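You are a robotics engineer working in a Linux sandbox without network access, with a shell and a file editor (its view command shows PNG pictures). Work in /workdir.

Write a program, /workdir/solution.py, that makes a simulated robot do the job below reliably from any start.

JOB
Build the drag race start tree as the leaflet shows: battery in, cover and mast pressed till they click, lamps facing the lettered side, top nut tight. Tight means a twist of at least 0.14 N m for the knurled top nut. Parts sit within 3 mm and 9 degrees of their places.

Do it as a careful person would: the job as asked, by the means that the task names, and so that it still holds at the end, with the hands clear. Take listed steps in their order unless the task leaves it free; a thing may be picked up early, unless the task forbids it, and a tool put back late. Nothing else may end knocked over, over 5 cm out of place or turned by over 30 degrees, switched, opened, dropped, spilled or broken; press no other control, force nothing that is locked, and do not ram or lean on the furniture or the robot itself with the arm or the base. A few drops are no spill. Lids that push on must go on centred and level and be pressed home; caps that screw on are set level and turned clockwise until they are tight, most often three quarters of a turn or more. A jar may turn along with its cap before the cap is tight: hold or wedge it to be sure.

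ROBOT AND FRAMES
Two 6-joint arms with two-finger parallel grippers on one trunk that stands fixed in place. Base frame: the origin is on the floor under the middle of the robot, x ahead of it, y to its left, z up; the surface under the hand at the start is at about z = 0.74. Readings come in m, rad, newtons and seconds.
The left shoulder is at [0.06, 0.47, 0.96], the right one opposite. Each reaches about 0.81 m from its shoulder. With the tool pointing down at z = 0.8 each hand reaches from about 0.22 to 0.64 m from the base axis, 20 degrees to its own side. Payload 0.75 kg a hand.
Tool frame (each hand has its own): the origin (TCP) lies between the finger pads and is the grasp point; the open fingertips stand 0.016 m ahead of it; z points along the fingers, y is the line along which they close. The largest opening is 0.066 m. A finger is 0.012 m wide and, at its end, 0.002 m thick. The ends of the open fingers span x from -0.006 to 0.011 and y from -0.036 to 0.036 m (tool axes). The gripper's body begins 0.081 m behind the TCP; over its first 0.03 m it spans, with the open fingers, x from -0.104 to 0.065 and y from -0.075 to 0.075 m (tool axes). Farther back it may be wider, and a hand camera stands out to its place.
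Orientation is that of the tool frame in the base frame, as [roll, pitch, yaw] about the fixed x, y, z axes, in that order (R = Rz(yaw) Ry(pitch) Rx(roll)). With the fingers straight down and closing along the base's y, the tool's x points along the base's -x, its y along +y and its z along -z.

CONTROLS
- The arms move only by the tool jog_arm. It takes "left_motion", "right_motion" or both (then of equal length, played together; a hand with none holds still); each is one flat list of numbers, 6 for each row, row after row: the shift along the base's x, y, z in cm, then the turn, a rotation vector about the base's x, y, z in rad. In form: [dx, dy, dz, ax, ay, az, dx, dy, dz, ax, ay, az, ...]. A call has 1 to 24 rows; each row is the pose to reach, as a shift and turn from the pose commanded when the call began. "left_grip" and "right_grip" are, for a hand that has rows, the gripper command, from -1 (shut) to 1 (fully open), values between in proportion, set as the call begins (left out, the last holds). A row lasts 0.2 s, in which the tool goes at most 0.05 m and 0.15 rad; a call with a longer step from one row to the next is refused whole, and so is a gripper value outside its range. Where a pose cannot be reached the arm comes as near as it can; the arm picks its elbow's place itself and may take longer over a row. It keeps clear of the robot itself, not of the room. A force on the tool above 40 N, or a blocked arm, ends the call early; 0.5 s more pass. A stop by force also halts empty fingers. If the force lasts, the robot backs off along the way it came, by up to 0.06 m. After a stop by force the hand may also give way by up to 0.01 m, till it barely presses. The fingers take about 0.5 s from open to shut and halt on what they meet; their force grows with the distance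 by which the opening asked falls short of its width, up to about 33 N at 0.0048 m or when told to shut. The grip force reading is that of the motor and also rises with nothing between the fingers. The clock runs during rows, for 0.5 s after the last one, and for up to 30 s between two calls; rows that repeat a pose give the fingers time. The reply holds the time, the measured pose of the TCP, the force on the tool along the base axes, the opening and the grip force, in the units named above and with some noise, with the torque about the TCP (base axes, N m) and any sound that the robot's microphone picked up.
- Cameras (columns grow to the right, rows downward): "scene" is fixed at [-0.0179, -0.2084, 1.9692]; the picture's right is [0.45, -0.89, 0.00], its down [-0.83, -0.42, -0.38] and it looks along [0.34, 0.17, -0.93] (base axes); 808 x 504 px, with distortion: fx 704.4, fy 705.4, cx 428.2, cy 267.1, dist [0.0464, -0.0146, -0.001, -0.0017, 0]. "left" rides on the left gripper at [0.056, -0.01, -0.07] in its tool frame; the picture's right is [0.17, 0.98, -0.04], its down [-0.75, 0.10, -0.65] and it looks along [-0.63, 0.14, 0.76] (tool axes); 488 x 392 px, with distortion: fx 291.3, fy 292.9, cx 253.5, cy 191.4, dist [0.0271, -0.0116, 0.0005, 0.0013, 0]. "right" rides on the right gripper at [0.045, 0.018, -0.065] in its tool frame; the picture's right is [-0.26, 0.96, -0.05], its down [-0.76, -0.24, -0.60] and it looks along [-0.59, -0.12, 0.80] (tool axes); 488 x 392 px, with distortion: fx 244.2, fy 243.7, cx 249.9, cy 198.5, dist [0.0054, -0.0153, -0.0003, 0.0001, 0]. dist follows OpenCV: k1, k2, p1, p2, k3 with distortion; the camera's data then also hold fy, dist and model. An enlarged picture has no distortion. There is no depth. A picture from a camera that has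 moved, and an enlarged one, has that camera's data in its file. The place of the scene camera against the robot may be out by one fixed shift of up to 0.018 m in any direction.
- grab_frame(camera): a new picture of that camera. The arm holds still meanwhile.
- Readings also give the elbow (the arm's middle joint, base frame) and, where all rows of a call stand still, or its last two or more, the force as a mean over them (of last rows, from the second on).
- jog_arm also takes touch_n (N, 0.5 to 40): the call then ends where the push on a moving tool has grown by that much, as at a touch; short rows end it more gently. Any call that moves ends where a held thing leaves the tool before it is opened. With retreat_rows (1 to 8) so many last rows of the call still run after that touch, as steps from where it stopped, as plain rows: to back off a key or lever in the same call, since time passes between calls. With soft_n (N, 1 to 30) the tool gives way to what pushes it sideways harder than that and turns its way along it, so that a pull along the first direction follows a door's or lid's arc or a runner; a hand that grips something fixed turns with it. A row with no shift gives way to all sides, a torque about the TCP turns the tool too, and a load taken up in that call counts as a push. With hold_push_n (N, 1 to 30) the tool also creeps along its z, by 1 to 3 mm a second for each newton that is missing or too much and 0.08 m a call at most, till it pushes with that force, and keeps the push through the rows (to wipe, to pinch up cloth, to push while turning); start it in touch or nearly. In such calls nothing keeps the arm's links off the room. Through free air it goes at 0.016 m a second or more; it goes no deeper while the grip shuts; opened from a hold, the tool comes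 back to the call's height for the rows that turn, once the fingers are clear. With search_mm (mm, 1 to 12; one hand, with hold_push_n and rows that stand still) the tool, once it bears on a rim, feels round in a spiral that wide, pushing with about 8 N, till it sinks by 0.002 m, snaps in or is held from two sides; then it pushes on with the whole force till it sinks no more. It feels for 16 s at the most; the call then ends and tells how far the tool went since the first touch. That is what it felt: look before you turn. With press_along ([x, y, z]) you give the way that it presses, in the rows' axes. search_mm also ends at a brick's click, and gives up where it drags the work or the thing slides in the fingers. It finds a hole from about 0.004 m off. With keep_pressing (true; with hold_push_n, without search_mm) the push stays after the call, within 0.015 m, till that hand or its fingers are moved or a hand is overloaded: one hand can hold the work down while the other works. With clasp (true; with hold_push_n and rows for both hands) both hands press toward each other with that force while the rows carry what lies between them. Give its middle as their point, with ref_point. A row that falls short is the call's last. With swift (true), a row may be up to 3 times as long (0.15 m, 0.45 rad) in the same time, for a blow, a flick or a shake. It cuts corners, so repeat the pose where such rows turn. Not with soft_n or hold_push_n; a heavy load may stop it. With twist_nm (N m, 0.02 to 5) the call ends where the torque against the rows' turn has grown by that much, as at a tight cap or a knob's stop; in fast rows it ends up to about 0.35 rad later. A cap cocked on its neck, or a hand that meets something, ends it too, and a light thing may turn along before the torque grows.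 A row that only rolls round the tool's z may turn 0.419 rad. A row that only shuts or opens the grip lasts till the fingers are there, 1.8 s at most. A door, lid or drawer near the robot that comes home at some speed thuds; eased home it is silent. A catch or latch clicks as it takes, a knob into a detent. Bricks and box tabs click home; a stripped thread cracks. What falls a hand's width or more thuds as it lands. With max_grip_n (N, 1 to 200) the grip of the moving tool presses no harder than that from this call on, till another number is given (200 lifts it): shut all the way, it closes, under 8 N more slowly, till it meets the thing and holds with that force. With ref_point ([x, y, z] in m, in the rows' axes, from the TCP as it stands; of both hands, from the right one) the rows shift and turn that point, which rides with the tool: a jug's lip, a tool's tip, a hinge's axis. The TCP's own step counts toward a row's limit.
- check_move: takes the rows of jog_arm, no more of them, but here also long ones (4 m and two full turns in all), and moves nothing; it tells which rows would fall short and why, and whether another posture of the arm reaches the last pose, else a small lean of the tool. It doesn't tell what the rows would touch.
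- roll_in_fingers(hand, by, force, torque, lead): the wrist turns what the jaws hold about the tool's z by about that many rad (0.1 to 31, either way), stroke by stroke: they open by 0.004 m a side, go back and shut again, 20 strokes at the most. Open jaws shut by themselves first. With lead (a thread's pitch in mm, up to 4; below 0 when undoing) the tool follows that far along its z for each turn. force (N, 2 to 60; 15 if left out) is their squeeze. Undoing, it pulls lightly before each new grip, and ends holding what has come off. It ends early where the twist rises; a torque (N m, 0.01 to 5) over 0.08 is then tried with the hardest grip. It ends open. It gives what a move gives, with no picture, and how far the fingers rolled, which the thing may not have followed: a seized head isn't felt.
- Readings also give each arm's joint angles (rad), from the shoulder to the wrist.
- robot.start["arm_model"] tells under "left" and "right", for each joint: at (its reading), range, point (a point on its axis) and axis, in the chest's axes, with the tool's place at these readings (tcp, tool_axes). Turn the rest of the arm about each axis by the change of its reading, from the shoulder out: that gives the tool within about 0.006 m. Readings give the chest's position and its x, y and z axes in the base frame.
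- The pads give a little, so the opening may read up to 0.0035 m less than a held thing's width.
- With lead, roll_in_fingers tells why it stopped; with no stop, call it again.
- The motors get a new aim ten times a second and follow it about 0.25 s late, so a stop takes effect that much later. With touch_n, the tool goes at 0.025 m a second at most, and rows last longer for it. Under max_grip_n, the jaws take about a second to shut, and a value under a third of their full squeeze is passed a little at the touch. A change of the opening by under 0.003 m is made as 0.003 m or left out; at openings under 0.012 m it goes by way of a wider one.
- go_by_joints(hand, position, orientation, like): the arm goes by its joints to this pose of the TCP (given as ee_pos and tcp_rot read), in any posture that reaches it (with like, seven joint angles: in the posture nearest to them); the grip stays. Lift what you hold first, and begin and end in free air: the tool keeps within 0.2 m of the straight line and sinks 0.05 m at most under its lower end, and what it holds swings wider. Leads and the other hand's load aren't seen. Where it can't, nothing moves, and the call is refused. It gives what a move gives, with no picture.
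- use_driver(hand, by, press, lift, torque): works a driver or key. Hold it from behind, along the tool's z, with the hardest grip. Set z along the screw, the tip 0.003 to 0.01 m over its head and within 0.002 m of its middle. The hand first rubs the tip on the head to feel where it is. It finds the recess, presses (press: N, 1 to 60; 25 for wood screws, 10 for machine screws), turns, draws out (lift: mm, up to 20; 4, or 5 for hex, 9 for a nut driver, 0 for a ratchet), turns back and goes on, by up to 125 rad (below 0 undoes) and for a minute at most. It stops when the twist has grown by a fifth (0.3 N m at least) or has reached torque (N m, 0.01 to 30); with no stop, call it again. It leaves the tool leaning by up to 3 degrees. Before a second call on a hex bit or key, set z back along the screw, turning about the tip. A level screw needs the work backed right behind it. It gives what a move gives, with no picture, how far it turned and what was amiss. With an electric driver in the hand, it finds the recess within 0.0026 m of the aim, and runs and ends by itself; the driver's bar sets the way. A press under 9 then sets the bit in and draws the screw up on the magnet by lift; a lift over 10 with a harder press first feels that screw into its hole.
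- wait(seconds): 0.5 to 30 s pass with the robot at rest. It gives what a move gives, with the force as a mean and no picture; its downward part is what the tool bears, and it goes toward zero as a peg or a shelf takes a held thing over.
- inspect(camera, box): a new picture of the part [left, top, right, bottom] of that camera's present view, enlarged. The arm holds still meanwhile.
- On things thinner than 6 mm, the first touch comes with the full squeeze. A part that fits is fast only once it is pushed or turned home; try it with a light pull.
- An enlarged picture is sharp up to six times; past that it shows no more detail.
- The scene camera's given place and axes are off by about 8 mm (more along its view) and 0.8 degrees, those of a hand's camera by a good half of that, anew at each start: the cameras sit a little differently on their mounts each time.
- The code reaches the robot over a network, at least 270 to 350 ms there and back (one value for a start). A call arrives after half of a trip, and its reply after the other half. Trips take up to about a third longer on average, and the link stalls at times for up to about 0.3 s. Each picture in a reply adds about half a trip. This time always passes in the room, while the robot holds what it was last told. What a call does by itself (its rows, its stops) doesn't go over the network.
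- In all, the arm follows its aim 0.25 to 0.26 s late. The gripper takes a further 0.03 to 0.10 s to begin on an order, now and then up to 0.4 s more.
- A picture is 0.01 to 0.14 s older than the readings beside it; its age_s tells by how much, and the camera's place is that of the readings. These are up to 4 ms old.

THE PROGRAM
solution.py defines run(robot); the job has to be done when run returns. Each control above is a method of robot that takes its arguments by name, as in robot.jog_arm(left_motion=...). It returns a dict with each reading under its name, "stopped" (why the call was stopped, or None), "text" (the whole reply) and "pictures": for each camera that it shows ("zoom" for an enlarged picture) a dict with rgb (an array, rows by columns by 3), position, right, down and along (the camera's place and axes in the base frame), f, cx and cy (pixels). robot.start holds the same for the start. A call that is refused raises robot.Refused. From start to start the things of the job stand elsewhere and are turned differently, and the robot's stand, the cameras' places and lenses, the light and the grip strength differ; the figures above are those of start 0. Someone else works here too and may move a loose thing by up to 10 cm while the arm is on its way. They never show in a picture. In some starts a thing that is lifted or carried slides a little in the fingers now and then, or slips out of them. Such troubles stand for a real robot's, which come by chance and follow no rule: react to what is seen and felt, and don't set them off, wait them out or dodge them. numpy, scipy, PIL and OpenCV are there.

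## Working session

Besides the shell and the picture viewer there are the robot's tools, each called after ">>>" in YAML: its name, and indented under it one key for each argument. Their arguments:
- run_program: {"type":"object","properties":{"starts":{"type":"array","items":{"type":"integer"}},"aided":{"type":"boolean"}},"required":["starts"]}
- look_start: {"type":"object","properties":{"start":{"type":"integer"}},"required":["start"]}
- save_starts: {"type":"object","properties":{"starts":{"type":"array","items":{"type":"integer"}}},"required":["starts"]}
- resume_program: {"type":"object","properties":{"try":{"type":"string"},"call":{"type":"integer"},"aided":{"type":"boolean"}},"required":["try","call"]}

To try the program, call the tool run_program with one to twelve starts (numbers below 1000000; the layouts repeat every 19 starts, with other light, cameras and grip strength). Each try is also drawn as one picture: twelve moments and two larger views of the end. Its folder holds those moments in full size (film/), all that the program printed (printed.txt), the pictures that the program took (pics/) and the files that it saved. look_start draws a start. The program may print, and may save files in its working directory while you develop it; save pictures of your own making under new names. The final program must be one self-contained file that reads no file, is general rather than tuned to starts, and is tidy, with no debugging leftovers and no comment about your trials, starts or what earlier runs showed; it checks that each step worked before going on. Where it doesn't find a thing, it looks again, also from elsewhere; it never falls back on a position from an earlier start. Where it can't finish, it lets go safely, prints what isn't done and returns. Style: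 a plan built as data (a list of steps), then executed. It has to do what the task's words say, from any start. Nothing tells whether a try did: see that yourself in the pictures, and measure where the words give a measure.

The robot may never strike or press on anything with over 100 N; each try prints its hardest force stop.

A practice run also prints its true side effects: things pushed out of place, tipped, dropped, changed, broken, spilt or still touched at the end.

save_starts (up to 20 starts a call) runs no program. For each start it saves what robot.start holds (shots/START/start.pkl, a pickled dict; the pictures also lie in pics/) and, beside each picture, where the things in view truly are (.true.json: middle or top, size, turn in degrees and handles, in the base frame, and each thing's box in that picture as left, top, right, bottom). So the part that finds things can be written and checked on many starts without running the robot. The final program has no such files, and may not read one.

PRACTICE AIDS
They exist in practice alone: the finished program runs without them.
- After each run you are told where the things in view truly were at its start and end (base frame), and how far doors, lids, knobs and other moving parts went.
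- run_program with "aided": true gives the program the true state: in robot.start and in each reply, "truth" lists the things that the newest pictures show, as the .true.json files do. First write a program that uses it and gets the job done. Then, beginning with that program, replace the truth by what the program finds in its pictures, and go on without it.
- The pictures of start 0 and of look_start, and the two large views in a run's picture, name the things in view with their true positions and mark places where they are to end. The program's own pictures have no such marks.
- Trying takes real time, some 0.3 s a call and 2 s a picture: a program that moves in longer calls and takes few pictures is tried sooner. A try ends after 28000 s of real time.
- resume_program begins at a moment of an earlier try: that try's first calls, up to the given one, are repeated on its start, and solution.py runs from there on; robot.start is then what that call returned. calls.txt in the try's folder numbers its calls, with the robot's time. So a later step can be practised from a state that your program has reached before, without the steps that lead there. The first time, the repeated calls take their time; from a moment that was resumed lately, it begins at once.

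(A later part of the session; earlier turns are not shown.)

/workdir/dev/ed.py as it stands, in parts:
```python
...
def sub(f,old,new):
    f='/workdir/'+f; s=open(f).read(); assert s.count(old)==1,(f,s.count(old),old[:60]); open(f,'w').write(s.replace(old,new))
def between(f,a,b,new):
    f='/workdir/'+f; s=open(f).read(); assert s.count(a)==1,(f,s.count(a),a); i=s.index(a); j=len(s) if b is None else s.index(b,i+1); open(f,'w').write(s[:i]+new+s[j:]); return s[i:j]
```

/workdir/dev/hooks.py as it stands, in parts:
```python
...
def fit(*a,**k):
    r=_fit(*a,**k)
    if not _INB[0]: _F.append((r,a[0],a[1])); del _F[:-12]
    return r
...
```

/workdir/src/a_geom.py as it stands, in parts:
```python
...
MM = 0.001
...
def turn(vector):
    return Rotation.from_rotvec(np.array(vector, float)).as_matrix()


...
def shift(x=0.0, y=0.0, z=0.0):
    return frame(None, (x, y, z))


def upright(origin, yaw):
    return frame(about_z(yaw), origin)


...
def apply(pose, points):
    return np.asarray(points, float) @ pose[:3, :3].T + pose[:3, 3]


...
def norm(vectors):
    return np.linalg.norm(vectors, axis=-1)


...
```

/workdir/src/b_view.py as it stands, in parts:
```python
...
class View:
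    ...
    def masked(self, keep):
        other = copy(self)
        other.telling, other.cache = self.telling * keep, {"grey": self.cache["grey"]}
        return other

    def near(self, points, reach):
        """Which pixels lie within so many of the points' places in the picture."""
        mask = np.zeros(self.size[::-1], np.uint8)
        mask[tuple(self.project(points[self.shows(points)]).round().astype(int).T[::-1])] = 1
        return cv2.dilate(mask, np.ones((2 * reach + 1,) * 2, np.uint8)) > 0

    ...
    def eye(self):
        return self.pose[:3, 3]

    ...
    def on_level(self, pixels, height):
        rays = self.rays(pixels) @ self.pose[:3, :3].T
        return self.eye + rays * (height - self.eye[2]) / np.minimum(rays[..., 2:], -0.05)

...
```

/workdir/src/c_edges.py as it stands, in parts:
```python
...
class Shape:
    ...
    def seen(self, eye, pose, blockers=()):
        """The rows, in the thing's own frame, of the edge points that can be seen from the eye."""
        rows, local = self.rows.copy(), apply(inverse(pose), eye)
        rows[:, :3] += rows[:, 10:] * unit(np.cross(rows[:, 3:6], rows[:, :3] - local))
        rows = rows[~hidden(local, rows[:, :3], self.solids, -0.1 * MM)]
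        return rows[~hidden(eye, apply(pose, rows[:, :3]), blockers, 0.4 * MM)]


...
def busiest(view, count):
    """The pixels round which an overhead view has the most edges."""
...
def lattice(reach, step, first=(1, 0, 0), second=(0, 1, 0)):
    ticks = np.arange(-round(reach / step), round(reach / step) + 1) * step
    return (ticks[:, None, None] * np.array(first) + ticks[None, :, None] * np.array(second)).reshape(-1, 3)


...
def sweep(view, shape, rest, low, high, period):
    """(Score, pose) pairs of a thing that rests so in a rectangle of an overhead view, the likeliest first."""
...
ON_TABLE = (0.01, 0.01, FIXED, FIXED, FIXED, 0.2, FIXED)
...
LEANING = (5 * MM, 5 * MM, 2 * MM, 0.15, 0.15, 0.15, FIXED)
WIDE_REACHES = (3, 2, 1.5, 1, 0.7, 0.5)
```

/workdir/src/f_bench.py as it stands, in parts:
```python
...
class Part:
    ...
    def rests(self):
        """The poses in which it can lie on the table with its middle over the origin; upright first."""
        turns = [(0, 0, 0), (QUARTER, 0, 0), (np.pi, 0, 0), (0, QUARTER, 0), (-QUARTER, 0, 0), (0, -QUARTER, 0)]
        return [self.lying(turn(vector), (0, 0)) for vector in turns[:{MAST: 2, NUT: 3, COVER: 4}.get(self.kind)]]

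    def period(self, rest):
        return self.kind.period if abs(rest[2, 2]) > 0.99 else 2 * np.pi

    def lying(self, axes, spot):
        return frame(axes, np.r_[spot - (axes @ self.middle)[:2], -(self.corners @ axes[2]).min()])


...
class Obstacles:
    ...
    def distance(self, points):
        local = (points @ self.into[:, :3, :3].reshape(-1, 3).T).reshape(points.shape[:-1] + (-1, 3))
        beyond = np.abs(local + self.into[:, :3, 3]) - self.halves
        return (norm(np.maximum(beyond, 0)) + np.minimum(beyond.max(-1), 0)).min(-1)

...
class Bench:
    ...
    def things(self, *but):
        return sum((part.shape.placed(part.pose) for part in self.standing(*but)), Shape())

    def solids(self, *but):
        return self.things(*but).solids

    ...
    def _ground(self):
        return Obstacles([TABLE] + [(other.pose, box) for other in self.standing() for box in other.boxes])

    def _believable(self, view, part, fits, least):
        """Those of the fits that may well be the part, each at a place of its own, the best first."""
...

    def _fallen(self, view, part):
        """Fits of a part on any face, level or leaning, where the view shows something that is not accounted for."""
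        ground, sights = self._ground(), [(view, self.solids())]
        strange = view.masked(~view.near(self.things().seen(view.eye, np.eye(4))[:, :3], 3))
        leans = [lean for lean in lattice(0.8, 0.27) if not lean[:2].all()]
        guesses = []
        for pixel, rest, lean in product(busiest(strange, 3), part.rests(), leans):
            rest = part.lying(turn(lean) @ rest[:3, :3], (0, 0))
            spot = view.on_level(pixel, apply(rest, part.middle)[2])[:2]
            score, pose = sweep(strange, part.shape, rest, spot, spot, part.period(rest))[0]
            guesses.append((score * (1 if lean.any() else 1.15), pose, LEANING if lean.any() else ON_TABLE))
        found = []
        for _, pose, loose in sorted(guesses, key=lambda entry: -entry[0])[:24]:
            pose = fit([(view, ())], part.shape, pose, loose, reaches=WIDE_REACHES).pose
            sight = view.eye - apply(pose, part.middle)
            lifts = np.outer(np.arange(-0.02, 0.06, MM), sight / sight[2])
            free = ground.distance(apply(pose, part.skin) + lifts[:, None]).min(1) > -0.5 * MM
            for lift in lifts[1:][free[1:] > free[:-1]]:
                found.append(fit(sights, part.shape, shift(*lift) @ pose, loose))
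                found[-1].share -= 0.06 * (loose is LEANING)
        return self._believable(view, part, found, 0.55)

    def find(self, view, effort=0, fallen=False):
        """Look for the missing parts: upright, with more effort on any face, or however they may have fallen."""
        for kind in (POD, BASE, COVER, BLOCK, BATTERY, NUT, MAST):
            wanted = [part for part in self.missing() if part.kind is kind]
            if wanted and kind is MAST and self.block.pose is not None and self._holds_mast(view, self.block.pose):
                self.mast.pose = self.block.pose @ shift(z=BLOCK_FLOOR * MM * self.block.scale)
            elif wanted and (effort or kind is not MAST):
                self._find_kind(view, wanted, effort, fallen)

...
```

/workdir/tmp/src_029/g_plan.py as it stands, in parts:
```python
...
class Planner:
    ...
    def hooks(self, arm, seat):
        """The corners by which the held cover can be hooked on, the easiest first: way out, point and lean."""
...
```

```bash
cd /workdir && cat src/d_shapes.py dev/e_drop.py dev/t43.py dev/hooks.py dev/build.sh
```

```text
# ---------------------------------------------------------------- the kit's parts, in mm at nominal size
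# In each part's frame z is up from its underside and -y is the front, as it sits on the finished tree.

PLATE_TOP, SOCKET_TOP, SOCKET_X = 17.8, 37.8, -28.0
BAY_FLOOR, BAY_TOP, BAY_X = 18.8, 22.6, 42.05
POD_HEIGHT, MAST_SHOULDER, MAST_NECK, MAST_TOP = 21.0, 143.3, 145.9, 158.6
BLOCK_TOP, BLOCK_FLOOR = 27.9, 5.0


def base_shape():
    shape = Shape(2.0)
    shape.prism(rectangle(70.2, 40.1, 2), rectangle(70.2, 40.1, PLATE_TOP - 2), (0.2, 0, 0.4))
    shape.prism(rectangle(70.2, 40.1, PLATE_TOP - 2), rectangle(68.2, 38.1, PLATE_TOP), (0, 0, 0.3))
    shape.prism(*(rectangle(14.05, 14.05, z, SOCKET_X) for z in (PLATE_TOP, SOCKET_TOP)), (0.3, 0.5, 0.7))
    shape.loop(rectangle(6.2, 6.2, SOCKET_TOP, SOCKET_X), -1, 2)
    for half_x, half_y, inside in ((16.3, 27.3, -1), (13.9, 24.9, 1)):
        shape.loop(rectangle(half_x, half_y, BAY_TOP, BAY_X))
        shape.loop(rectangle(half_x, half_y, PLATE_TOP, BAY_X), inside)
    for side in (-1, 1):
        shape.solid(*(rectangle(1.2, 27.3, z, BAY_X + side * 15.1) for z in (PLATE_TOP - 1, BAY_TOP)))
        shape.solid(*(rectangle(16.3, 1.2, z, BAY_X, side * 26.1) for z in (PLATE_TOP - 1, BAY_TOP)))
    return shape


def battery_shape():
    """A chamfered block with a white band at the terminals' end and "9V" printed on top."""
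    shape = Shape()
    lower, upper = (np.array([(a * x, 1.4 + b * y, z) for a, b in ((-1, -1), (1, -1), (1, 1), (-1, 1))
                              for x, y in ((13.3, 21.2), (11.6, 22.9))[::a * b]]) for z in (1.7, 15.7))
    shape.prism(lower, upper, (0.5, 0.3, 0.7))
    shape.prism(upper, rectangle(11.6, 21.2, 17.4, y=1.4), (0, 0, 0.5))
    for side in (-1, 1):
        shape.line((-11.6, -10.4, 8.7 + side * 8.8), (11.6, -10.4, 8.7 + side * 8.8), (0, 1, 0), 2)
        shape.line((side * 13.3, -10.4, 1.7), (side * 13.3, -10.4, 15.7), (0, 1, 0))
        shape.line((3.8 + side, 3.6, 17.6), (3.8 + side * 4.3, 12.8, 17.6), (side, 0, 0), 1.5)
        shape.line((3.8 + side * 2.4, 12.8, 17.6), (3.8 + side * 4.3, 12.8, 17.6), (0, 1, 0), 3)
    shape.line((2.8, 3.6, 17.6), (4.8, 3.6, 17.6), (0, -1, 0), 3)
    shape.loop(circle(1, 17.6, 14) * (3.45, 4.85, 1) + (-4.2, 8.15, 0), 1, 2)
    return shape


def cover_shape():
    shape = Shape()
    shape.prism(rectangle(19.7, 30.7, 0), rectangle(19.7, 30.7, 22.9), (0.6, 1, 1))
    for vent in range(-3, 4):
        shape.loop(rectangle(12.1, 0.7, 23.1, y=4.0 * vent), -1, 0.6)
    return shape


def mast_shape():
    shape = Shape(2.0)
    shape.prism(rectangle(6, 6, 0), rectangle(6, 6, MAST_SHOULDER), (3, 1, 1))
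    shape.prism(rectangle(6, 6, MAST_SHOULDER), rectangle(3.2, 3.2, MAST_NECK), (0, 1, 1))
    shape.solid(circle(2.2, MAST_NECK), circle(2.2, MAST_TOP))
    shape.loop(circle(2.2, MAST_TOP, 12))
    for side in (-1, 1):
        shape.line((0, 0, MAST_NECK), (0, 0, MAST_TOP), radius=side * 2.85)
    return shape


def block_shape():
    shape = Shape(2.0)
    shape.prism(rectangle(22, 22, 0), rectangle(22, 22, BLOCK_TOP))
    return shape


def pod_shape():
    shape = Shape()
    shape.prism(rectangle(29.1, 11.05, 0), rectangle(29.1, 11.05, 20.9), (0.3, 0.5, 0.6))
    shape.loop(rectangle(6.3, 6.3, 20.9), -1, 0.6)
    for side in (-1, 1):
        shape.loop(rectangle(9.15, 9.65, POD_HEIGHT, side * 18.5), 1, 1.5)
        foot, rim, *dome = (circle(radius, -11.05 - proud, 16)[:, [0, 2, 1]] + (side * 18.5, 0, 10.45)
                            for radius, proud in ((9, -1), (9, 2), (7.2, 2), (5, 5), (1.5, 6.6)))
        shape.loop(rim, 0, 1)
        shape.solid(foot, rim)
        shape.solid(*(ring[::2] for ring in dome))
        centre = np.array([side * 18.5, -9.95, 10.45])
        for way in circle(0.01, 0, 32):
            shape.line(centre, centre + way, radius=8.1)
    return shape


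def nut_shape():
    shape = Shape()
    shape.prism(circle(13.45, 0, 48), circle(13.45, 16, 48), (0.8, 0, 1))
    shape.loop(circle(2.8, 0, 12), -1, 2)
    for side in (-1, 1):
        shape.line((0, 0, 3), (0, 0, 15), weight=0.4, radius=side * 13.55)
    return shape


def finger_shape(width):
    """The outlines of the fingertips as the hand's own camera sees them, in the tool frame."""
    shape = Shape()
    for side in (-1, 1):
        corners = np.array([[-1.0, -0.1, 14.3], [7.8, -0.1, 14.5], [8.5, 0.8, 16.2],
                            [-11.5, 2.85, -15], [13.1, 2.9, -15], [14.8, 14.6, -15]])
        corners = (corners + (0, width / MM / 2, 0)) * (1, side, 1)
        shape.solid(corners, corners[[2, 5]] + corners[[0, 3]] - corners[[1, 4]])
        for start, end, weight in ((0, 1, 3), (0, 3, 1), (2, 5, 1)):
            shape.line(corners[start], corners[end], unit(corners.mean(0) - corners[[start, end]].mean(0)), weight)
    return shape


def finger_solids(width):
    """The fingers at full length, as they hide things from a camera."""
    shape = Shape()
    for side in (-1, 1):
        shape.solid(*(rectangle(half_x, half_y, z, x, side * (width / MM / 2 + y))
                      for half_x, half_y, z, x, y in ((5, 0.6, 15.5, 3.5, 0.5), (26, 14, -55, 0, 19))))
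    return shape


def hand_spheres(width):
    """Centres and radii of spheres that cover the fingers, the gripper's body, its camera and the wrist."""
    spheres = []
    for z, half, radius in ((14.5, 5, 1.5), (10, 6.5, 2), (4, 8, 3), (-4, 10.5, 4.5), (-14, 13.5, 6.5),
                            (-27, 17, 9), (-43, 22, 11), (-62, 25, 14)):
        for side, across in product((-1, 1), (-1, 0, 1)):
            spheres.append((2.5 + 0.05 * z + across * (half - radius), side * (width / MM / 2 + radius + 0.05 * (14.5 - z)), z, radius))
    spheres += [(x, y, -96, 19) for x in (-12, 5, 22) for y in np.linspace(-62, 62, 8)]
    spheres += [(x, y, -124, 30) for x in (-45, -65, -85) for y in (-6, 6)]
    spheres += [(52, y, z, 20) for y in (-12, 12) for z in (-74, -96)]
    spheres += [(0, 0, z, 40) for z in (-125, -150, -175, -200)]
    return np.array(spheres) * MM


@dataclass(frozen=True, eq=False)
class Kind:
    """What is known of one sort of part; lengths in mm."""
    shape: Shape
    boxes: tuple            # (low, high) corners of the boxes that cover it
    period: float           # the turn about z after which it is the same again
    grips: tuple = ()       # (direction of closing about z, width, point for the fingertips, most tilt in degrees, cost)
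    paint: tuple = ()       # points on its coloured surfaces


QUARTER = np.pi / 2
BASE = Kind(base_shape(), (((-70, -40, 0), (70, 40, PLATE_TOP)), ((-42, -14, 0), (-14, 14, SOCKET_TOP)),
                           ((26, -27, 0), (58, 27, BAY_TOP))), 4 * QUARTER,
            ((0, 28.1, (SOCKET_X, 0, 25), 45, 0), (QUARTER, 28.1, (SOCKET_X + 4, 0, 25), 45, 2)),
            tuple(product((-55, 0, 15), (-28, 0, 28), (PLATE_TOP,))))
BATTERY = Kind(battery_shape(), (((-13.3, -24.3, 0), (13.3, 24.3, 17.4)),), 4 * QUARTER,
               ((0, 26.6, (0, 0, 8.7), 180, 0), (QUARTER, 48.6, (0, 0, 8.7), 180, 6)),
               tuple(product((-10, 10), (-7, 0, 20), (0, 17.4))) + tuple(product((-13.3, 13.3), (-5, 8, 20), (9,))))
COVER = Kind(cover_shape(), (((-19.7, -30.7, 0), (19.7, 30.7, 23)),), 2 * QUARTER,
             ((0, 39.4, (0, 0, 11.5), 180, 0), (QUARTER, 61.4, (0, 0, 11.5), 180, 8)))
MAST = Kind(mast_shape(), (((-6, -6, 0), (6, 6, MAST_NECK)), ((-3, -3, 0), (3, 3, MAST_TOP))), QUARTER,
            tuple((way, 12, (0, 0, height), 60, cost) for way in (0, QUARTER) for height, cost in ((85, 0), (120, 1))))
BLOCK = Kind(block_shape(), (((-22, -22, 0), (22, 22, BLOCK_TOP)),), QUARTER)
POD = Kind(pod_shape(), (((-29.1, -11.05, 0), (29.1, 11.05, POD_HEIGHT)), ((-27, -18, 2), (-10, 0, 19)),
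                         ((10, -18, 2), (27, 0, 19))), 4 * QUARTER,
           ((QUARTER, 22.1, (0, 0, 11), 15, 0), (QUARTER, 22.1, (0, 0, 15.5), 45, 3), (0, 58.2, (0, 0, 10.5), 180, 2)),
           tuple(product((-23, -14, 14, 23), (-5, 5), (POD_HEIGHT,))) + tuple(product((-21, -16, 16, 21), (-16,), (6, 15))))
NUT = Kind(nut_shape(), (((-13.5, -13.5, 0), (13.5, 13.5, 20)),), 0.01,
           tuple((way, 27, (0, 0, 4.5), 180, 0) for way in np.arange(6) * np.pi / 6),
           tuple(product((-7, 7), (-7, 7), (0, 19))))

TINTS = {"red": (0.81, -0.3, -0.51), "green": (-0.66, 0.75, -0.09), "amber": (0.52, 0.28, -0.8),
         "blue": (-0.6, -0.18, 0.78), "white": (0, 0, 0)}

# practice only: let parts fall to exercise the recovery
import os as _o, re as _re
_DROPS={221:'battery:1 cover:1 mast:0.5',230:'battery:0.5 cover:0.5 mast:0.3',223:'mast:0.2 red:1',210:'mast:1 red:0.5',
        213:'red:0.6 green:1 nut:0.5',214:'red:1 green:0.4 nut:1',215:'red:0.3 green:0.8 nut:0.3',208:'mast:0.7 red:0.8'}
_K={221: [0.352, 0.016, 0.978], 230: [0.373, 0.188, 1.002], 223: [0.283, 0.06, 1.053], 210: [0.283, 0.06, 1.047], 213: [0.309, 0.173, 1.081], 214: [0.352, -0.014, 0.952], 215: [0.286, -0.029, 0.956], 208: [0.358, 0.278, 1.051]}; _D={}
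_travel=Builder.travel
def _tr(s,goal,width=None):
    h=s.bench.held
    if h is not None and s.move.fits and h.name.split()[0] in _D:
        path=s.planner.path(s.arm,goal); k=max(1,int(len(path)*float(_D.pop(h.name.split()[0]))))
        s.arm.follow(path[:k]); say('PRINT x: DROP',h.name,np.round((s.arm.pose@s.arm.load)[:3,3]*1000))
        s.arm.follow(path[k:k+2] if k<len(path) else path[-1:],s.arm.width+8*MM); raise Trouble('dropped')
    _travel(s,goal,width)
Builder.travel=_tr
_md=Builder.mark_done
class _Stop(BaseException): pass
def _mk(s,p):
    _md(s,p)
    if not _D: raise _Stop
Builder.mark_done=_mk
_run0=run
def run(robot):
    _D.update(e.split(':') for e in _DROPS[min(_K,key=lambda k:norm(np.array(_K[k])-robot.start['left_ee_pos']))].split())
    try: _run0(robot)
    except _Stop: say('PRINT x: ALL RECOVERED')
exec(open('/workdir/dev/rs.py').read())
ims=[]
_f=Bench._fallen
def f(s,v,p):
    r=_f(s,v,p); print('   fallen',' '.join('%.2f/%d'%(x.share,x.count) for x in r)); return r
Bench._fallen=f
for s,n,name in ((210,131,'mast'),(213,222,'red pod'),(215,249,'green pod'),(221,83,'battery'),(221,234,'cover'),(230,219,'cover'),(214,536,'nut'),(223,190,'mast'),(208,160,'mast'),(214,225,'red pod')):
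    run='030_start%d'%s; b,plan=at(run,n); B=b.bench; p=[p for p in B.parts if p.name==name][0]
    L=pickle.load(open(f'/workdir/runs/{run}/log.pkl','rb'))
    idx=[i for i in range(n+1) if L[i][0]=='inspect' and L[i][1]['camera']=='scene']; whole=[k for k in range(len(idx)) if L[idx[k]][1]['box'][2]-L[idx[k]][1]['box'][0]>800]
    B.first_views=[view_at(run,i,b) for i in idx[:whole[1]]]; B._scene_views=lambda _:[view_at(run,i,b) for i in idx[whole[-1]:]]
    B.first_poses=[(q,o.pose) for q,o in zip(B.parts,at(run,44)[0].bench.parts) if o.pose is not None]
    p.pose=None; B.refuted=[]; t=time.time(); B.review(1); view=B.overview()
    if p.pose is None: print(s,'not found'); continue
    print(s,name,np.round(p.place*1000),'up in part frame',p.pose[2,:3].round(2),'lowest %.1f'%(1000*p.lowest(p.pose)),'%.0fs'%(time.time()-t))
    pickle.dump(p.pose,open(f'/workdir/tmp/drop_{s}_{n}.pkl','wb'))
    im=over(view,[apply(p.pose,p.shape.seen(view.eye,p.pose)[:,:3])],crop=130); ims.append(cv2.resize(im,(260,260)))
ims+=[ims[0]*0]*(10-len(ims)); cv2.imwrite('tmp/a.png',np.vstack([np.hstack(ims[:5]),np.hstack(ims[5:])]))

# ---------------- dev hooks (not in the final program)
import pickle as _pk, time as _time, os as _os, traceback as _tb, copy as _copy
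np.set_printoptions(precision=2,suppress=True,linewidth=170)
_R=[None]; _B=[None]; _ST={}; _OUT=[None]; _print=print; _SUM=[]
RESUME=globals().get('RESUME')
def _state():
    b=_B[0]; P=b.bench.parts
    def enc(v):
        if isinstance(v,Part): return ('@part',P.index(v))
        if isinstance(v,Arm): return ('@arm',b.arms.index(v))
        if isinstance(v,Move): return ('@move',{k:enc(x) for k,x in v.__dict__.items()})
        if isinstance(v,Kind): return ('@kind',[p.kind for p in P].index(v))
        if isinstance(v,list): return [enc(x) for x in v]
        if isinstance(v,tuple): return tuple(enc(x) for x in v)
        return v.copy() if isinstance(v,np.ndarray) and v.size<700 else v
    return [{k:enc(v) for k,v in o.__dict__.items() if not isinstance(v,(Link,Bench,Planner,Chain,Calibration,Shape,_Rec)) and k not in('start','readings','twins','corners','boxes')} for o in _objs(b)]
def _objs(b): return [b,b.link,b.bench,b.planner,*b.arms,*[a.calibration for a in b.arms],*b.bench.parts]
def _restore(b,st):
    P=list(b.bench.parts); A=list(b.arms)
    def dec(v):
        if isinstance(v,tuple) and len(v)==2 and isinstance(v[0],str) and v[0][:1]=='@':
            return P[v[1]] if v[0]=='@part' else A[v[1]] if v[0]=='@arm' else P[v[1]].kind if v[0]=='@kind' else Move(**{'fits':True,**{k:dec(x) for k,x in v[1].items()}})
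        if isinstance(v,list): return [dec(x) for x in v]
        if isinstance(v,tuple): return tuple(dec(x) for x in v)
        return v
    for o,d in zip(_objs(b),st): o.__dict__.update({k:dec(v) for k,v in d.items()})
    for p in P: p.resize(p.scale)
class _Rec:
    def __init__(s,robot):
        s.robot=robot; s.log=[]; s.start=robot.start; s.Refused=robot.Refused; s.n0=0; s.add('start',{},robot.start); s.truth=[]
    def add(s,name,kw,r):
        q={k:v for k,v in r.items() if k!='pictures'}
        q['pictures']={c:{k:v for k,v in p.items() if k!='rgb'} for c,p in r.get('pictures',{}).items()}
        s.log.append((name,kw,q))
    def __getattr__(s,name):
        def f(**kw):
            if _B[0] and hasattr(_B[0],'move'): _ST.setdefault(N(),_state())
            r=getattr(s.robot,name)(**kw); s.add(name,kw,r)
            if name=='inspect' and r.get('truth'): s.truth=r['truth']
            if name!='inspect':
                ex=[l for l in r['text'].split('\n') if not l.startswith(('time:','left_','right_','chest ','left joints allow','right joints allow','stops so far'))]
                if ex or r['stopped']: say(f'   !{name}:',r['stopped'],'|',' / '.join(ex)[:400])
            return r
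        return f
def N(): return len(_R[0].log)-1+_R[0].n0
def say(*a): _print(f'[{N()}]',*a,file=_OUT[0],flush=True)
def print(*a):
    say('PRINT',*a)
    import sys; e=sys.exc_info()[1]
    if e is not None and not isinstance(e,Trouble): say('PRINT CRASH: CRASH',_tb.format_exc())
    if a[0].startswith(('END','Not done')): _print(f'[{N()}]',a[0][:50])
def mmr(g): return np.round(np.r_[g[:3]*1000,np.degrees(g[3:])],1)
def draw(view,items,name):
    im=view.rgb[:,:,::-1].copy()
    for (sh,pose,bl),col in zip(items,((255,0,255),(255,255,0),(0,255,0))):
        pts=apply(pose,sh.seen(view.eye,pose,bl)[:,:3]); pts=pts[view.shows(pts)]
        for p in view.project(pts): cv2.circle(im,tuple(np.round(p*16).astype(int).tolist()),11,col,-1,cv2.LINE_AA,4)
    cv2.imwrite(f'dbg_{N():04d}_{name}.jpg',im,[cv2.IMWRITE_JPEG_QUALITY,90])
def _wrap(cls,name,after=None,before=None):
    if not hasattr(cls,name): return
    old=getattr(cls,name)
    def f(self,*a,**k):
        c=before(self,*a,**k) if before else None
        r=old(self,*a,**k)
        if after: after(self,r,c,*a,**k)
        return r
    setattr(cls,name,f)
_fit=fit; _F=[]
_bf=best_fit; _INB=[0]
def fit(*a,**k):
    r=_fit(*a,**k)
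    if not _INB[0]: _F.append((r,a[0],a[1])); del _F[:-12]
    return r
def best_fit(*a,**k):
    _INB[0]=1; r=_bf(*a,**k); _INB[0]=0; _F.append((r,a[0],a[1])); del _F[:-12]; return r
def _fs(): return ' '.join('%.2f/%d'%(r.share,r.count) for r,_,_ in _F)
def _dr(name):
    if _F:
        r,S,sh=max(_F,key=lambda e:e[0].share); draw(S[-1][0],[(sh,r.pose,S[-1][1])],name.replace(' ','_'))
def _pre(x): _F.clear(); return x
def _desc(m): return None if m is None else '%s %s w%d tilt%d%s cost%.1f'%(m.part.name,m.arm.name,m.width*1000/m.part.scale,round(np.degrees(np.pi-tilt_of(m.grasp))),'L' if (m.grasp!=m.hold).any() else '',m.cost)
_wrap(Calibration,'learn',before=lambda s,q,t:say('    learn',mmr(gap(s.tool(q),t)),'unc %.1f'%(s.uncertainty(q)*1000)))
_wrap(Bench,'refit',lambda s,r,c,arm,p,*a,**k:(say('  refit',p.name,r,_fs(),mmr(gap(c,p.pose)) if p.pose is not None else None),_dr('refit_'+p.name)),lambda s,arm,p,*a,**k:_pre(p.pose))
_wrap(Bench,'refit_held',lambda s,r,c,arm,*a:(say('  held',s.held.name,_fs(),mmr(gap(c,arm.load))),_dr('held')),lambda s,arm,*a:_pre(arm.load))
_wrap(Bench,'mouth_error',lambda s,r,c,*a:(say('  mouth',_fs(),np.round(r*1000,1)),_dr('mouth')),lambda s,*a:_pre(s.base.pose))
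_wrap(Bench,'find_in_seat',lambda s,r,c,arm,p,*a:(say('  SEAT',p.name,_fs(),None if r is None else mmr(gap(s.base.pose@p.seat,r))),_dr('seat')),lambda s,*a:_pre(0))
_wrap(Bench,'calibrate_camera',lambda s,r,c,arm:say('  mount',arm.name,_fs(),mmr(gap(c,arm.mount))),lambda s,arm:_pre(arm.mount))
_wrap(Bench,'_candidates',lambda s,r,c,v,p,*a:say('  cand',p.name,' '.join('%.2f/%d'%(x.share,x.count) for x in r)))
_wrap(Bench,'find',lambda s,r,c,v,*a,**k:(say('find: missing',[p.name for p in s.missing()],'scale %.3f'%s.base.scale),draw(v,[(sum((p.shape.placed(p.pose) for p in s.standing()),Shape()),np.eye(4),())],'find')))
_wrap(Builder,'take_hold',lambda s,r,c,m:say('gripped w %.1f'%(m.arm.width*1000),m.arm.reading('grip_force')),lambda s,m:say('PICK',_desc(m)))
_wrap(Builder,'set_down',before=lambda s,g:say('SETDOWN',s.bench.held.name,mmr(gap(s.bench.held.pose,g))))
_wrap(Builder,'press_home',before=lambda s,p:say('PRESSHOME'))
_wrap(Arm,'drag',lambda s,r,c,w:say('  dragged',mmr(gap(c,s.pose)),s.reading('ft_force')),lambda s,w:(say('DRAG',w*1000),s.pose)[1])
_wrap(Builder,'turn_nut',lambda s,r,c,be:say('  TWIST %.2f'%r,be,'idle %.2f'%np.median(s.moments[:60] or [0]),np.array(s.moments[max(c,len(s.moments)-12):]) if r>0.08 else ''),lambda s,be:len(s.moments))
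_wrap(Builder,'search',before=lambda s,*a:say('SEARCH'))
_IN=[0]
def _hb(s,*a,**k): _IN[0]=1; _F.clear(); return N()
def _ha(s,r,c,goal,point=TIP,*a,**k): _IN[0]=0; say('  home_in',N()-c,'calls',mmr(gap(goal@shift(*point),s.pose@shift(*point))))
_wrap(Arm,'home_in',_ha,_hb)
def _sl(s,r,c,*a,**k):
    b=_B[0]
    if not _IN[0] and b.bench.held is not None and hasattr(b,'twin') and b.bench.base.pose is not None:
        g=gap(b.over_seat(0),s.pose@s.load)
        if norm(g[:2])<0.02 and c!='press 0': say('    ',c,mmr(g),'F',s.reading('ft_force'),'w %.1f'%(s.width*1000))
    elif c.startswith('press') and int(c[6:])>9: say('    ',c,np.round((apply(s.pose,TIP)-b.over_seat(0)[:3,3])*1000,1),'F',s.reading('ft_force'),'w %.1f'%(s.width*1000))
_wrap(Arm,'rub',lambda s,r,c,*a,**k:_sl(s,r,'rub'))
_wrap(Arm,'lower',_sl,lambda s,*a,**k:'lower')
_wrap(Arm,'press',_sl,lambda s,f,*a,**k:'WIGGLE' if a else 'press %d'%-f[2])
_wrap(Builder,'__init__',before=lambda s,*a:_B.__setitem__(0,s))
_co=carry_out
def carry_out(b,step):
    say('=====',step.task,'t=%.0f'%b.link.readings['time']); _ST[N()]=_state(); return _co(b,step)
_run=run
def run(robot):
    _OUT[0]=open('trace.txt','w'); _R[0]=R=_Rec(robot); t0=_time.time()
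    try:
        if RESUME:
            d,R.n0=RESUME; R.start=_pk.load(open(f'/workdir/runs/{d}/start.pkl','rb')); plan=make_plan()
            b=Builder(R,[s.part for s in plan if s.part]); _restore(b,_pk.load(open(f'/workdir/runs/{d}/states.pkl','rb'))[R.n0])
            L=_pk.load(open(f'/workdir/runs/{d}/log.pkl','rb')); b.link.readings=robot.start if 'left_ee_pos' in robot.start else [r for _,_,r in L[:R.n0+1] if 'left_ee_pos' in r][-1]
            experiment(b,plan)
        else: _run(R)
    except Exception: say(_tb.format_exc()); raise
    finally:
        print('END real %.0f s cpu %.0f s'%(_time.time()-t0,_time.process_time()),'pics',sum(n=='inspect' for n,_,_ in R.log))
        _pk.dump(R.log,open('log.pkl','wb')); _pk.dump(_ST,open('states.pkl','wb')); _pk.dump(R.start,open('start.pkl','wb'))
#!/bin/bash
# build.sh [extra files...] : concatenate sources, extras, and dev hooks
cd /workdir; cat src/[a-y]_*.py "$@" dev/hooks.py > solution.py; python3 -c "import ast;ast.parse(open('solution.py').read())"
```

```bash
cd /workdir && cat dev/rs.py dev/ed.py dev/sm dev/tq && cat src/b_view.py | sed -n 1,110p
```

```text
# offline: restore the builder's state at a call of a run
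exec(open('/workdir/dev/common.py').read()); _src=open('/workdir/dev/hooks.py').read(); exec(_src[:_src.index('class _Rec')]); exec(_src[_src.index('def mmr'):_src.index('def draw')])
class _Fake:
    def __init__(s,st): s.start=st
def at(run,n):
    run='/workdir/runs/'+run; plan=make_plan(); b=Builder(_Fake(pickle.load(open(run+'/start.pkl','rb'))),[s.part for s in plan if s.part])
    ST=pickle.load(open(run+'/states.pkl','rb')); L=pickle.load(open(run+'/log.pkl','rb')); n0=min(ST)
    _restore(b,ST[min(n,max(ST))]); b.link.readings=[r for _,_,r in L[:n-n0+1] if 'left_ee_pos' in r][-1]
    return b,plan
def view_at(run,n,b=None):
    b=b or at(run,n)[0]; run='/workdir/runs/'+run
    L=pickle.load(open(run+'/log.pkl','rb')); n0=min(pickle.load(open(run+'/states.pkl','rb')))
    files=sorted(glob.glob(run+'/pics/*zoom.png'),key=lambda f:int(os.path.basename(f).split('_')[0]))
    idx=[i+n0 for i,(c,_,_) in enumerate(L) if c=='inspect']; files=files[-len(idx):]
    v=View(pic(files[idx.index(n)])); cam=L[n-n0][1]['camera']
    v.pose=b.bench.scene if cam=='scene' else b.arm.pose@b.arm.mount
    return v
def over(v,items,zoom=1,crop=None):
    im=cv2.resize(v.rgb[:,:,::-1],None,fx=zoom,fy=zoom,interpolation=cv2.INTER_CUBIC)
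    for pts,col in zip(items,((255,0,255),(255,255,0),(0,255,0))):
        for p in (v.project(pts[v.shows(pts)])+0.5)*zoom-0.5: cv2.circle(im,tuple(np.round(p*16).astype(int).tolist()),14,col,-1,cv2.LINE_AA,4)
    if crop is not None:
        c=((v.project(items[0].mean(0))+0.5)*zoom).astype(int); im=im[max(c[1]-crop,0):c[1]+crop,max(c[0]-crop,0):c[0]+crop]
    return im
# tiny edit helper: sub(file, old, new); between(file, start, end, new) replaces from start up to (not incl.) end
def sub(f,old,new):
    f='/workdir/'+f; s=open(f).read(); assert s.count(old)==1,(f,s.count(old),old[:60]); open(f,'w').write(s.replace(old,new))
def between(f,a,b,new):
    f='/workdir/'+f; s=open(f).read(); assert s.count(a)==1,(f,s.count(a),a); i=s.index(a); j=len(s) if b is None else s.index(b,i+1); open(f,'w').write(s[:i]+new+s[j:]); return s[i:j]
#!/bin/bash
# sm run : troubles and final twist of each start of a run
for d in /workdir/runs/$1_start*; do echo "--- ${d##*start} $(grep TWIST $d/trace.txt | tail -1 | sed 's/  */ /g' | cut -c1-22) $(grep 'SEAT nut' $d/trace.txt | tail -1 | sed 's/  */ /g' | cut -d' ' -f4-)"; grep -E "PRINT|heard: [^s]|heard: s[^n]" $d/trace.txt | grep -v -e END -e "Not done" | sed 's/PRINT [^:]*: //; s/; the commanded.*//' | cut -c1-120 | uniq -f1 -c | sed 's/  */ /g'; done
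#!/bin/bash
# tq run from to : part of a trace
/workdir/dev/tr $1 | awk -F'[][]' -v a=$2 -v b=$3 '$2>=a && $2<=b' | grep -v -e 'stops so far' -e 'press 0' -e '!jog_arm: stopped' | sed 's/; the commanded pose.*//; s/(the readings are.*//' | cut -c1-150

# ---------------------------------------------------------------- pictures and the mat's grid

GRID = 10 * MM


class View:
    """An undistorted picture with its camera's pose, as given and as best known."""

    def __init__(self, picture):
        self.rgb = np.ascontiguousarray(picture["rgb"]).astype(np.uint8)
        self.size = np.array(self.rgb.shape[1::-1])
        self.f = float(picture["f"])
        self.centre = np.array([picture["cx"], picture["cy"]], float) - 0.5
        self.lens = np.array([[self.f, 0, self.centre[0]], [0, self.f, self.centre[1]], [0, 0, 1]])
        axes = np.column_stack([picture[key] for key in ("right", "down", "along")])
        self.given = frame(Rotation.from_matrix(axes).as_matrix(), picture["position"])
        self.pose = self.given.copy()
        self.telling = np.ones(self.size[::-1], np.float32)      # zero where an edge is known to be no part's
        self.cache = {}

    def masked(self, keep):
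        other = copy(self)
        other.telling, other.cache = self.telling * keep, {"grey": self.cache["grey"]}
        return other

    def near(self, points, reach):
        """Which pixels lie within so many of the points' places in the picture."""
        mask = np.zeros(self.size[::-1], np.uint8)
        mask[tuple(self.project(points[self.shows(points)]).round().astype(int).T[::-1])] = 1
        return cv2.dilate(mask, np.ones((2 * reach + 1,) * 2, np.uint8)) > 0

    @property
    def eye(self):
        return self.pose[:3, 3]

    def depth(self, points):
        return (np.asarray(points) - self.eye) @ self.pose[:3, 2]

    def project(self, points):
        local = (np.asarray(points) - self.eye) @ self.pose[:3, :3]
        return local[..., :2] / np.maximum(local[..., 2:], MM) * self.f + self.centre

    def shows(self, points, border=3):
        pixels = self.project(points)
        return ((pixels > border) & (pixels < self.size - 1 - border)).all(-1) & (self.depth(points) > 0.02)

    def rays(self, pixels):
        pixels = np.asarray(pixels, float)
        return np.concatenate([(pixels - self.centre) / self.f, np.ones(pixels.shape[:-1] + (1,))], -1)

    def on_level(self, pixels, height):
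        rays = self.rays(pixels) @ self.pose[:3, :3].T
        return self.eye + rays * (height - self.eye[2]) / np.minimum(rays[..., 2:], -0.05)

    def pixels_per_mm(self, point):
        return self.f * MM / max(float(self.depth(point)), 0.02)

    def colours(self, points):
        return sample(self.rgb, self.project(points)).astype(float)


def sample(image, pixels, mode=cv2.INTER_LINEAR):
    flat = np.asarray(pixels, np.float32).reshape(-1, pixels.shape[-2], 2)
    values = cv2.remap(image, flat, None, mode, borderMode=cv2.BORDER_REPLICATE)
    return values.reshape(pixels.shape[:-1] + image.shape[2:])


def grid_lines(view, low=-np.inf, high=np.inf):
    """Rays to points on thin bright lines in a rectangle of the table, the lines' normals, and their angular width."""
    above = view.eye[2]
    sigma = float(np.clip(0.35 * MM * view.f / above, 0.9, 2.5))
    grey = cv2.GaussianBlur(np.log(view.rgb.astype(np.float32).mean(2) + 12), (0, 0), sigma)
    gx, gy, xx, yy, xy = (cv2.Sobel(grey, -1, a, b, scale=(a + b) / 8)
                          for a, b in ((1, 0), (0, 1), (2, 0), (0, 2), (1, 1)))
    bend = np.maximum(np.hypot((xx - yy) / 2, xy) - (xx + yy) / 2, 1e-6)
    across = 0.5 * np.arctan2(cv2.GaussianBlur(-2 * xy * bend, (0, 0), 1.3 * sigma),
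                              cv2.GaussianBlur((yy - xx) * bend, (0, 0), 1.3 * sigma))
    nx, ny = np.cos(across), np.sin(across)
    off = (gx * nx + gy * ny) / bend
    span = cv2.morphologyEx(grey, cv2.MORPH_GRADIENT, np.ones((2 * int(2.5 * sigma) + 1,) * 2, np.uint8))
    on = (np.abs(off) < 0.55) & (bend * sigma ** 2 > 0.005) & (span < 0.35) & (grey > np.log(55))
    on[:4] = on[-4:] = False
    on[:, :4] = on[:, -4:] = False
    normals = np.c_[nx[on], ny[on]]
    rays = view.rays(np.argwhere(on)[:, ::-1] + normals * off[on][:, None])
    sink, places = rays @ view.pose[2, :3], on_floor(view.pose, rays)
    keep = np.flatnonzero((sink < -0.2) & (view.f * GRID * sink ** 2 / above / norm(rays) > 3.5 * sigma)
                          & ((places > low) & (places < high)).all(1))
    keep = np.sort(keep[np.argsort(bend[on][keep])[len(keep) // 3:]])
    return rays[keep], normals[keep], np.full(len(keep), sigma / view.f)


def line_misfit(axes, rays, normals):
    """Sine of the angle between each line and either direction of the grid."""
    return np.array([(unit(axes[k, :2] - rays[:, :2] * axes[k, 2]) * normals).sum(1) for k in (0, 1)])


def on_floor(pose, rays):
    rays = rays @ pose[:3, :3].T
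    return pose[:2, 3] - rays[:, :2] / rays[:, 2:] * pose[2, 3]


def grid_pose(lines, guess):
    """A camera's pose over the grid, in the cell nearest to the guess; None if no grid is seen."""
    rays, normals, widths = (part[::max(1, len(part) // 6000)] for part in lines)
    if len(rays) < 200:
        return None
    axes = guess[:3, :3]
    for slack in (0.25, 0.2, 0.15, 0.1, 0.1, 0.07, 0.07, 0.05, 0.05, 0.05):
```

```bash
cd /workdir && cat > tmp/e.py <<'EOF'
exec(open('/workdir/dev/ed.py').read())
between('src/f_bench.py','    def _fallen(self, view, part):','    def find(self','''    def _fallen(self, view, part):
        """Fits of a part on any face, level or leaning, where the view shows something that is not accounted for."""
        ground, sights = self._ground(), [(view, self.solids())]
        strange = view.masked(~view.near(self.things().seen(view.eye, np.eye(4))[:, :3], 3))
        pixels, beyond = list(busiest(strange, 3)), max(norm(part.corners - part.middle).max() - 0.035, 0)
        found = []
        for face, (loose, count) in product(part.rests(), ((ON_TABLE, 3), (LEANING, 3))):
            leans = [lean for lean in lattice(0.8, 0.27) if np.count_nonzero(lean) == (loose is LEANING)]
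            guesses = []
            for pixel, lean in product(pixels, leans):
                rest = part.lying(turn(lean) @ face[:3, :3], (0, 0))
                spot = view.on_level(pixel, apply(rest, part.middle)[2])[:2]
                guesses += sweep(strange, part.shape, rest, spot - beyond, spot + beyond, part.period(rest))[:1]
            for _, guess in sorted(guesses, key=lambda entry: -entry[0])[:count]:
                for start in part.both_ways(guess):
                    pose = fit([(view, ())], part.shape, start, loose, reaches=WIDE_REACHES).pose
                    sight = view.eye - apply(pose, part.middle)
                    lifts = np.outer(np.arange(-0.02, 0.06, MM), sight / sight[2])
                    free = ground.distance(apply(pose, part.skin) + lifts[:, None]).min(1) > -0.5 * MM
                    for lift in lifts[1:][free[1:] > free[:-1]]:
                        found.append(fit(sights, part.shape, shift(*lift) @ pose, loose))
                        found[-1].share -= 0.06 * (loose is LEANING)
        return self._believable(view, part, found, 0.55)

''')
sub('src/f_bench.py','''    def lying(self, axes, spot):''','''    def both_ways(self, pose):
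        """The pose and, unless that makes no difference, the same turned end for end."""
        place = apply(pose, self.corners.mean(0))
        return [upright(place, flip) @ shift(*-place) @ pose for flip in np.arange(0, self.period(pose) - 0.001, np.pi)]

    def lying(self, axes, spot):''')
sub('dev/hooks.py',"'twins','corners','boxes')","'twins','corners','boxes','first_views','skin')")
EOF
python3 tmp/e.py && OMP_NUM_THREADS=1 python3 dev/t43.py
```

```text
   fallen 0.80/270 0.72/267 0.67/277 0.58/308
210 mast [566. -84.   6.] up in part frame [-0.  1. -0.] lowest 0.0 18s
   fallen 0.72/137
213 red pod [296. -21.  12.] up in part frame [-0. -1.  0.] lowest -0.0 22s
   fallen 0.79/342
215 green pod [ 572. -199.   15.] up in part frame [-0.   -0.84  0.54] lowest 0.9 23s
   fallen 
221 not found
   fallen 0.88/190
221 cover [ 560. -330.   12.] up in part frame [-0. -0. -1.] lowest -0.1 13s
   fallen 0.76/191 0.68/191
230 cover [ 323. -111.   35.] up in part frame [ 0.04  0.7  -0.72] lowest 6.9 14s
   fallen 0.93/88
214 nut [339.  -6.  10.] up in part frame [ 0.09  0.3  -0.95] lowest 0.1 6s
223 mast [ 481. -111.   76.] up in part frame [-0. -0.  1.] lowest 4.9 2s
   fallen 
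208 not found
   fallen 0.88/321
214 red pod [ 347. -297.   11.] up in part frame [-0.  0.  1.] lowest -0.0 23s
```

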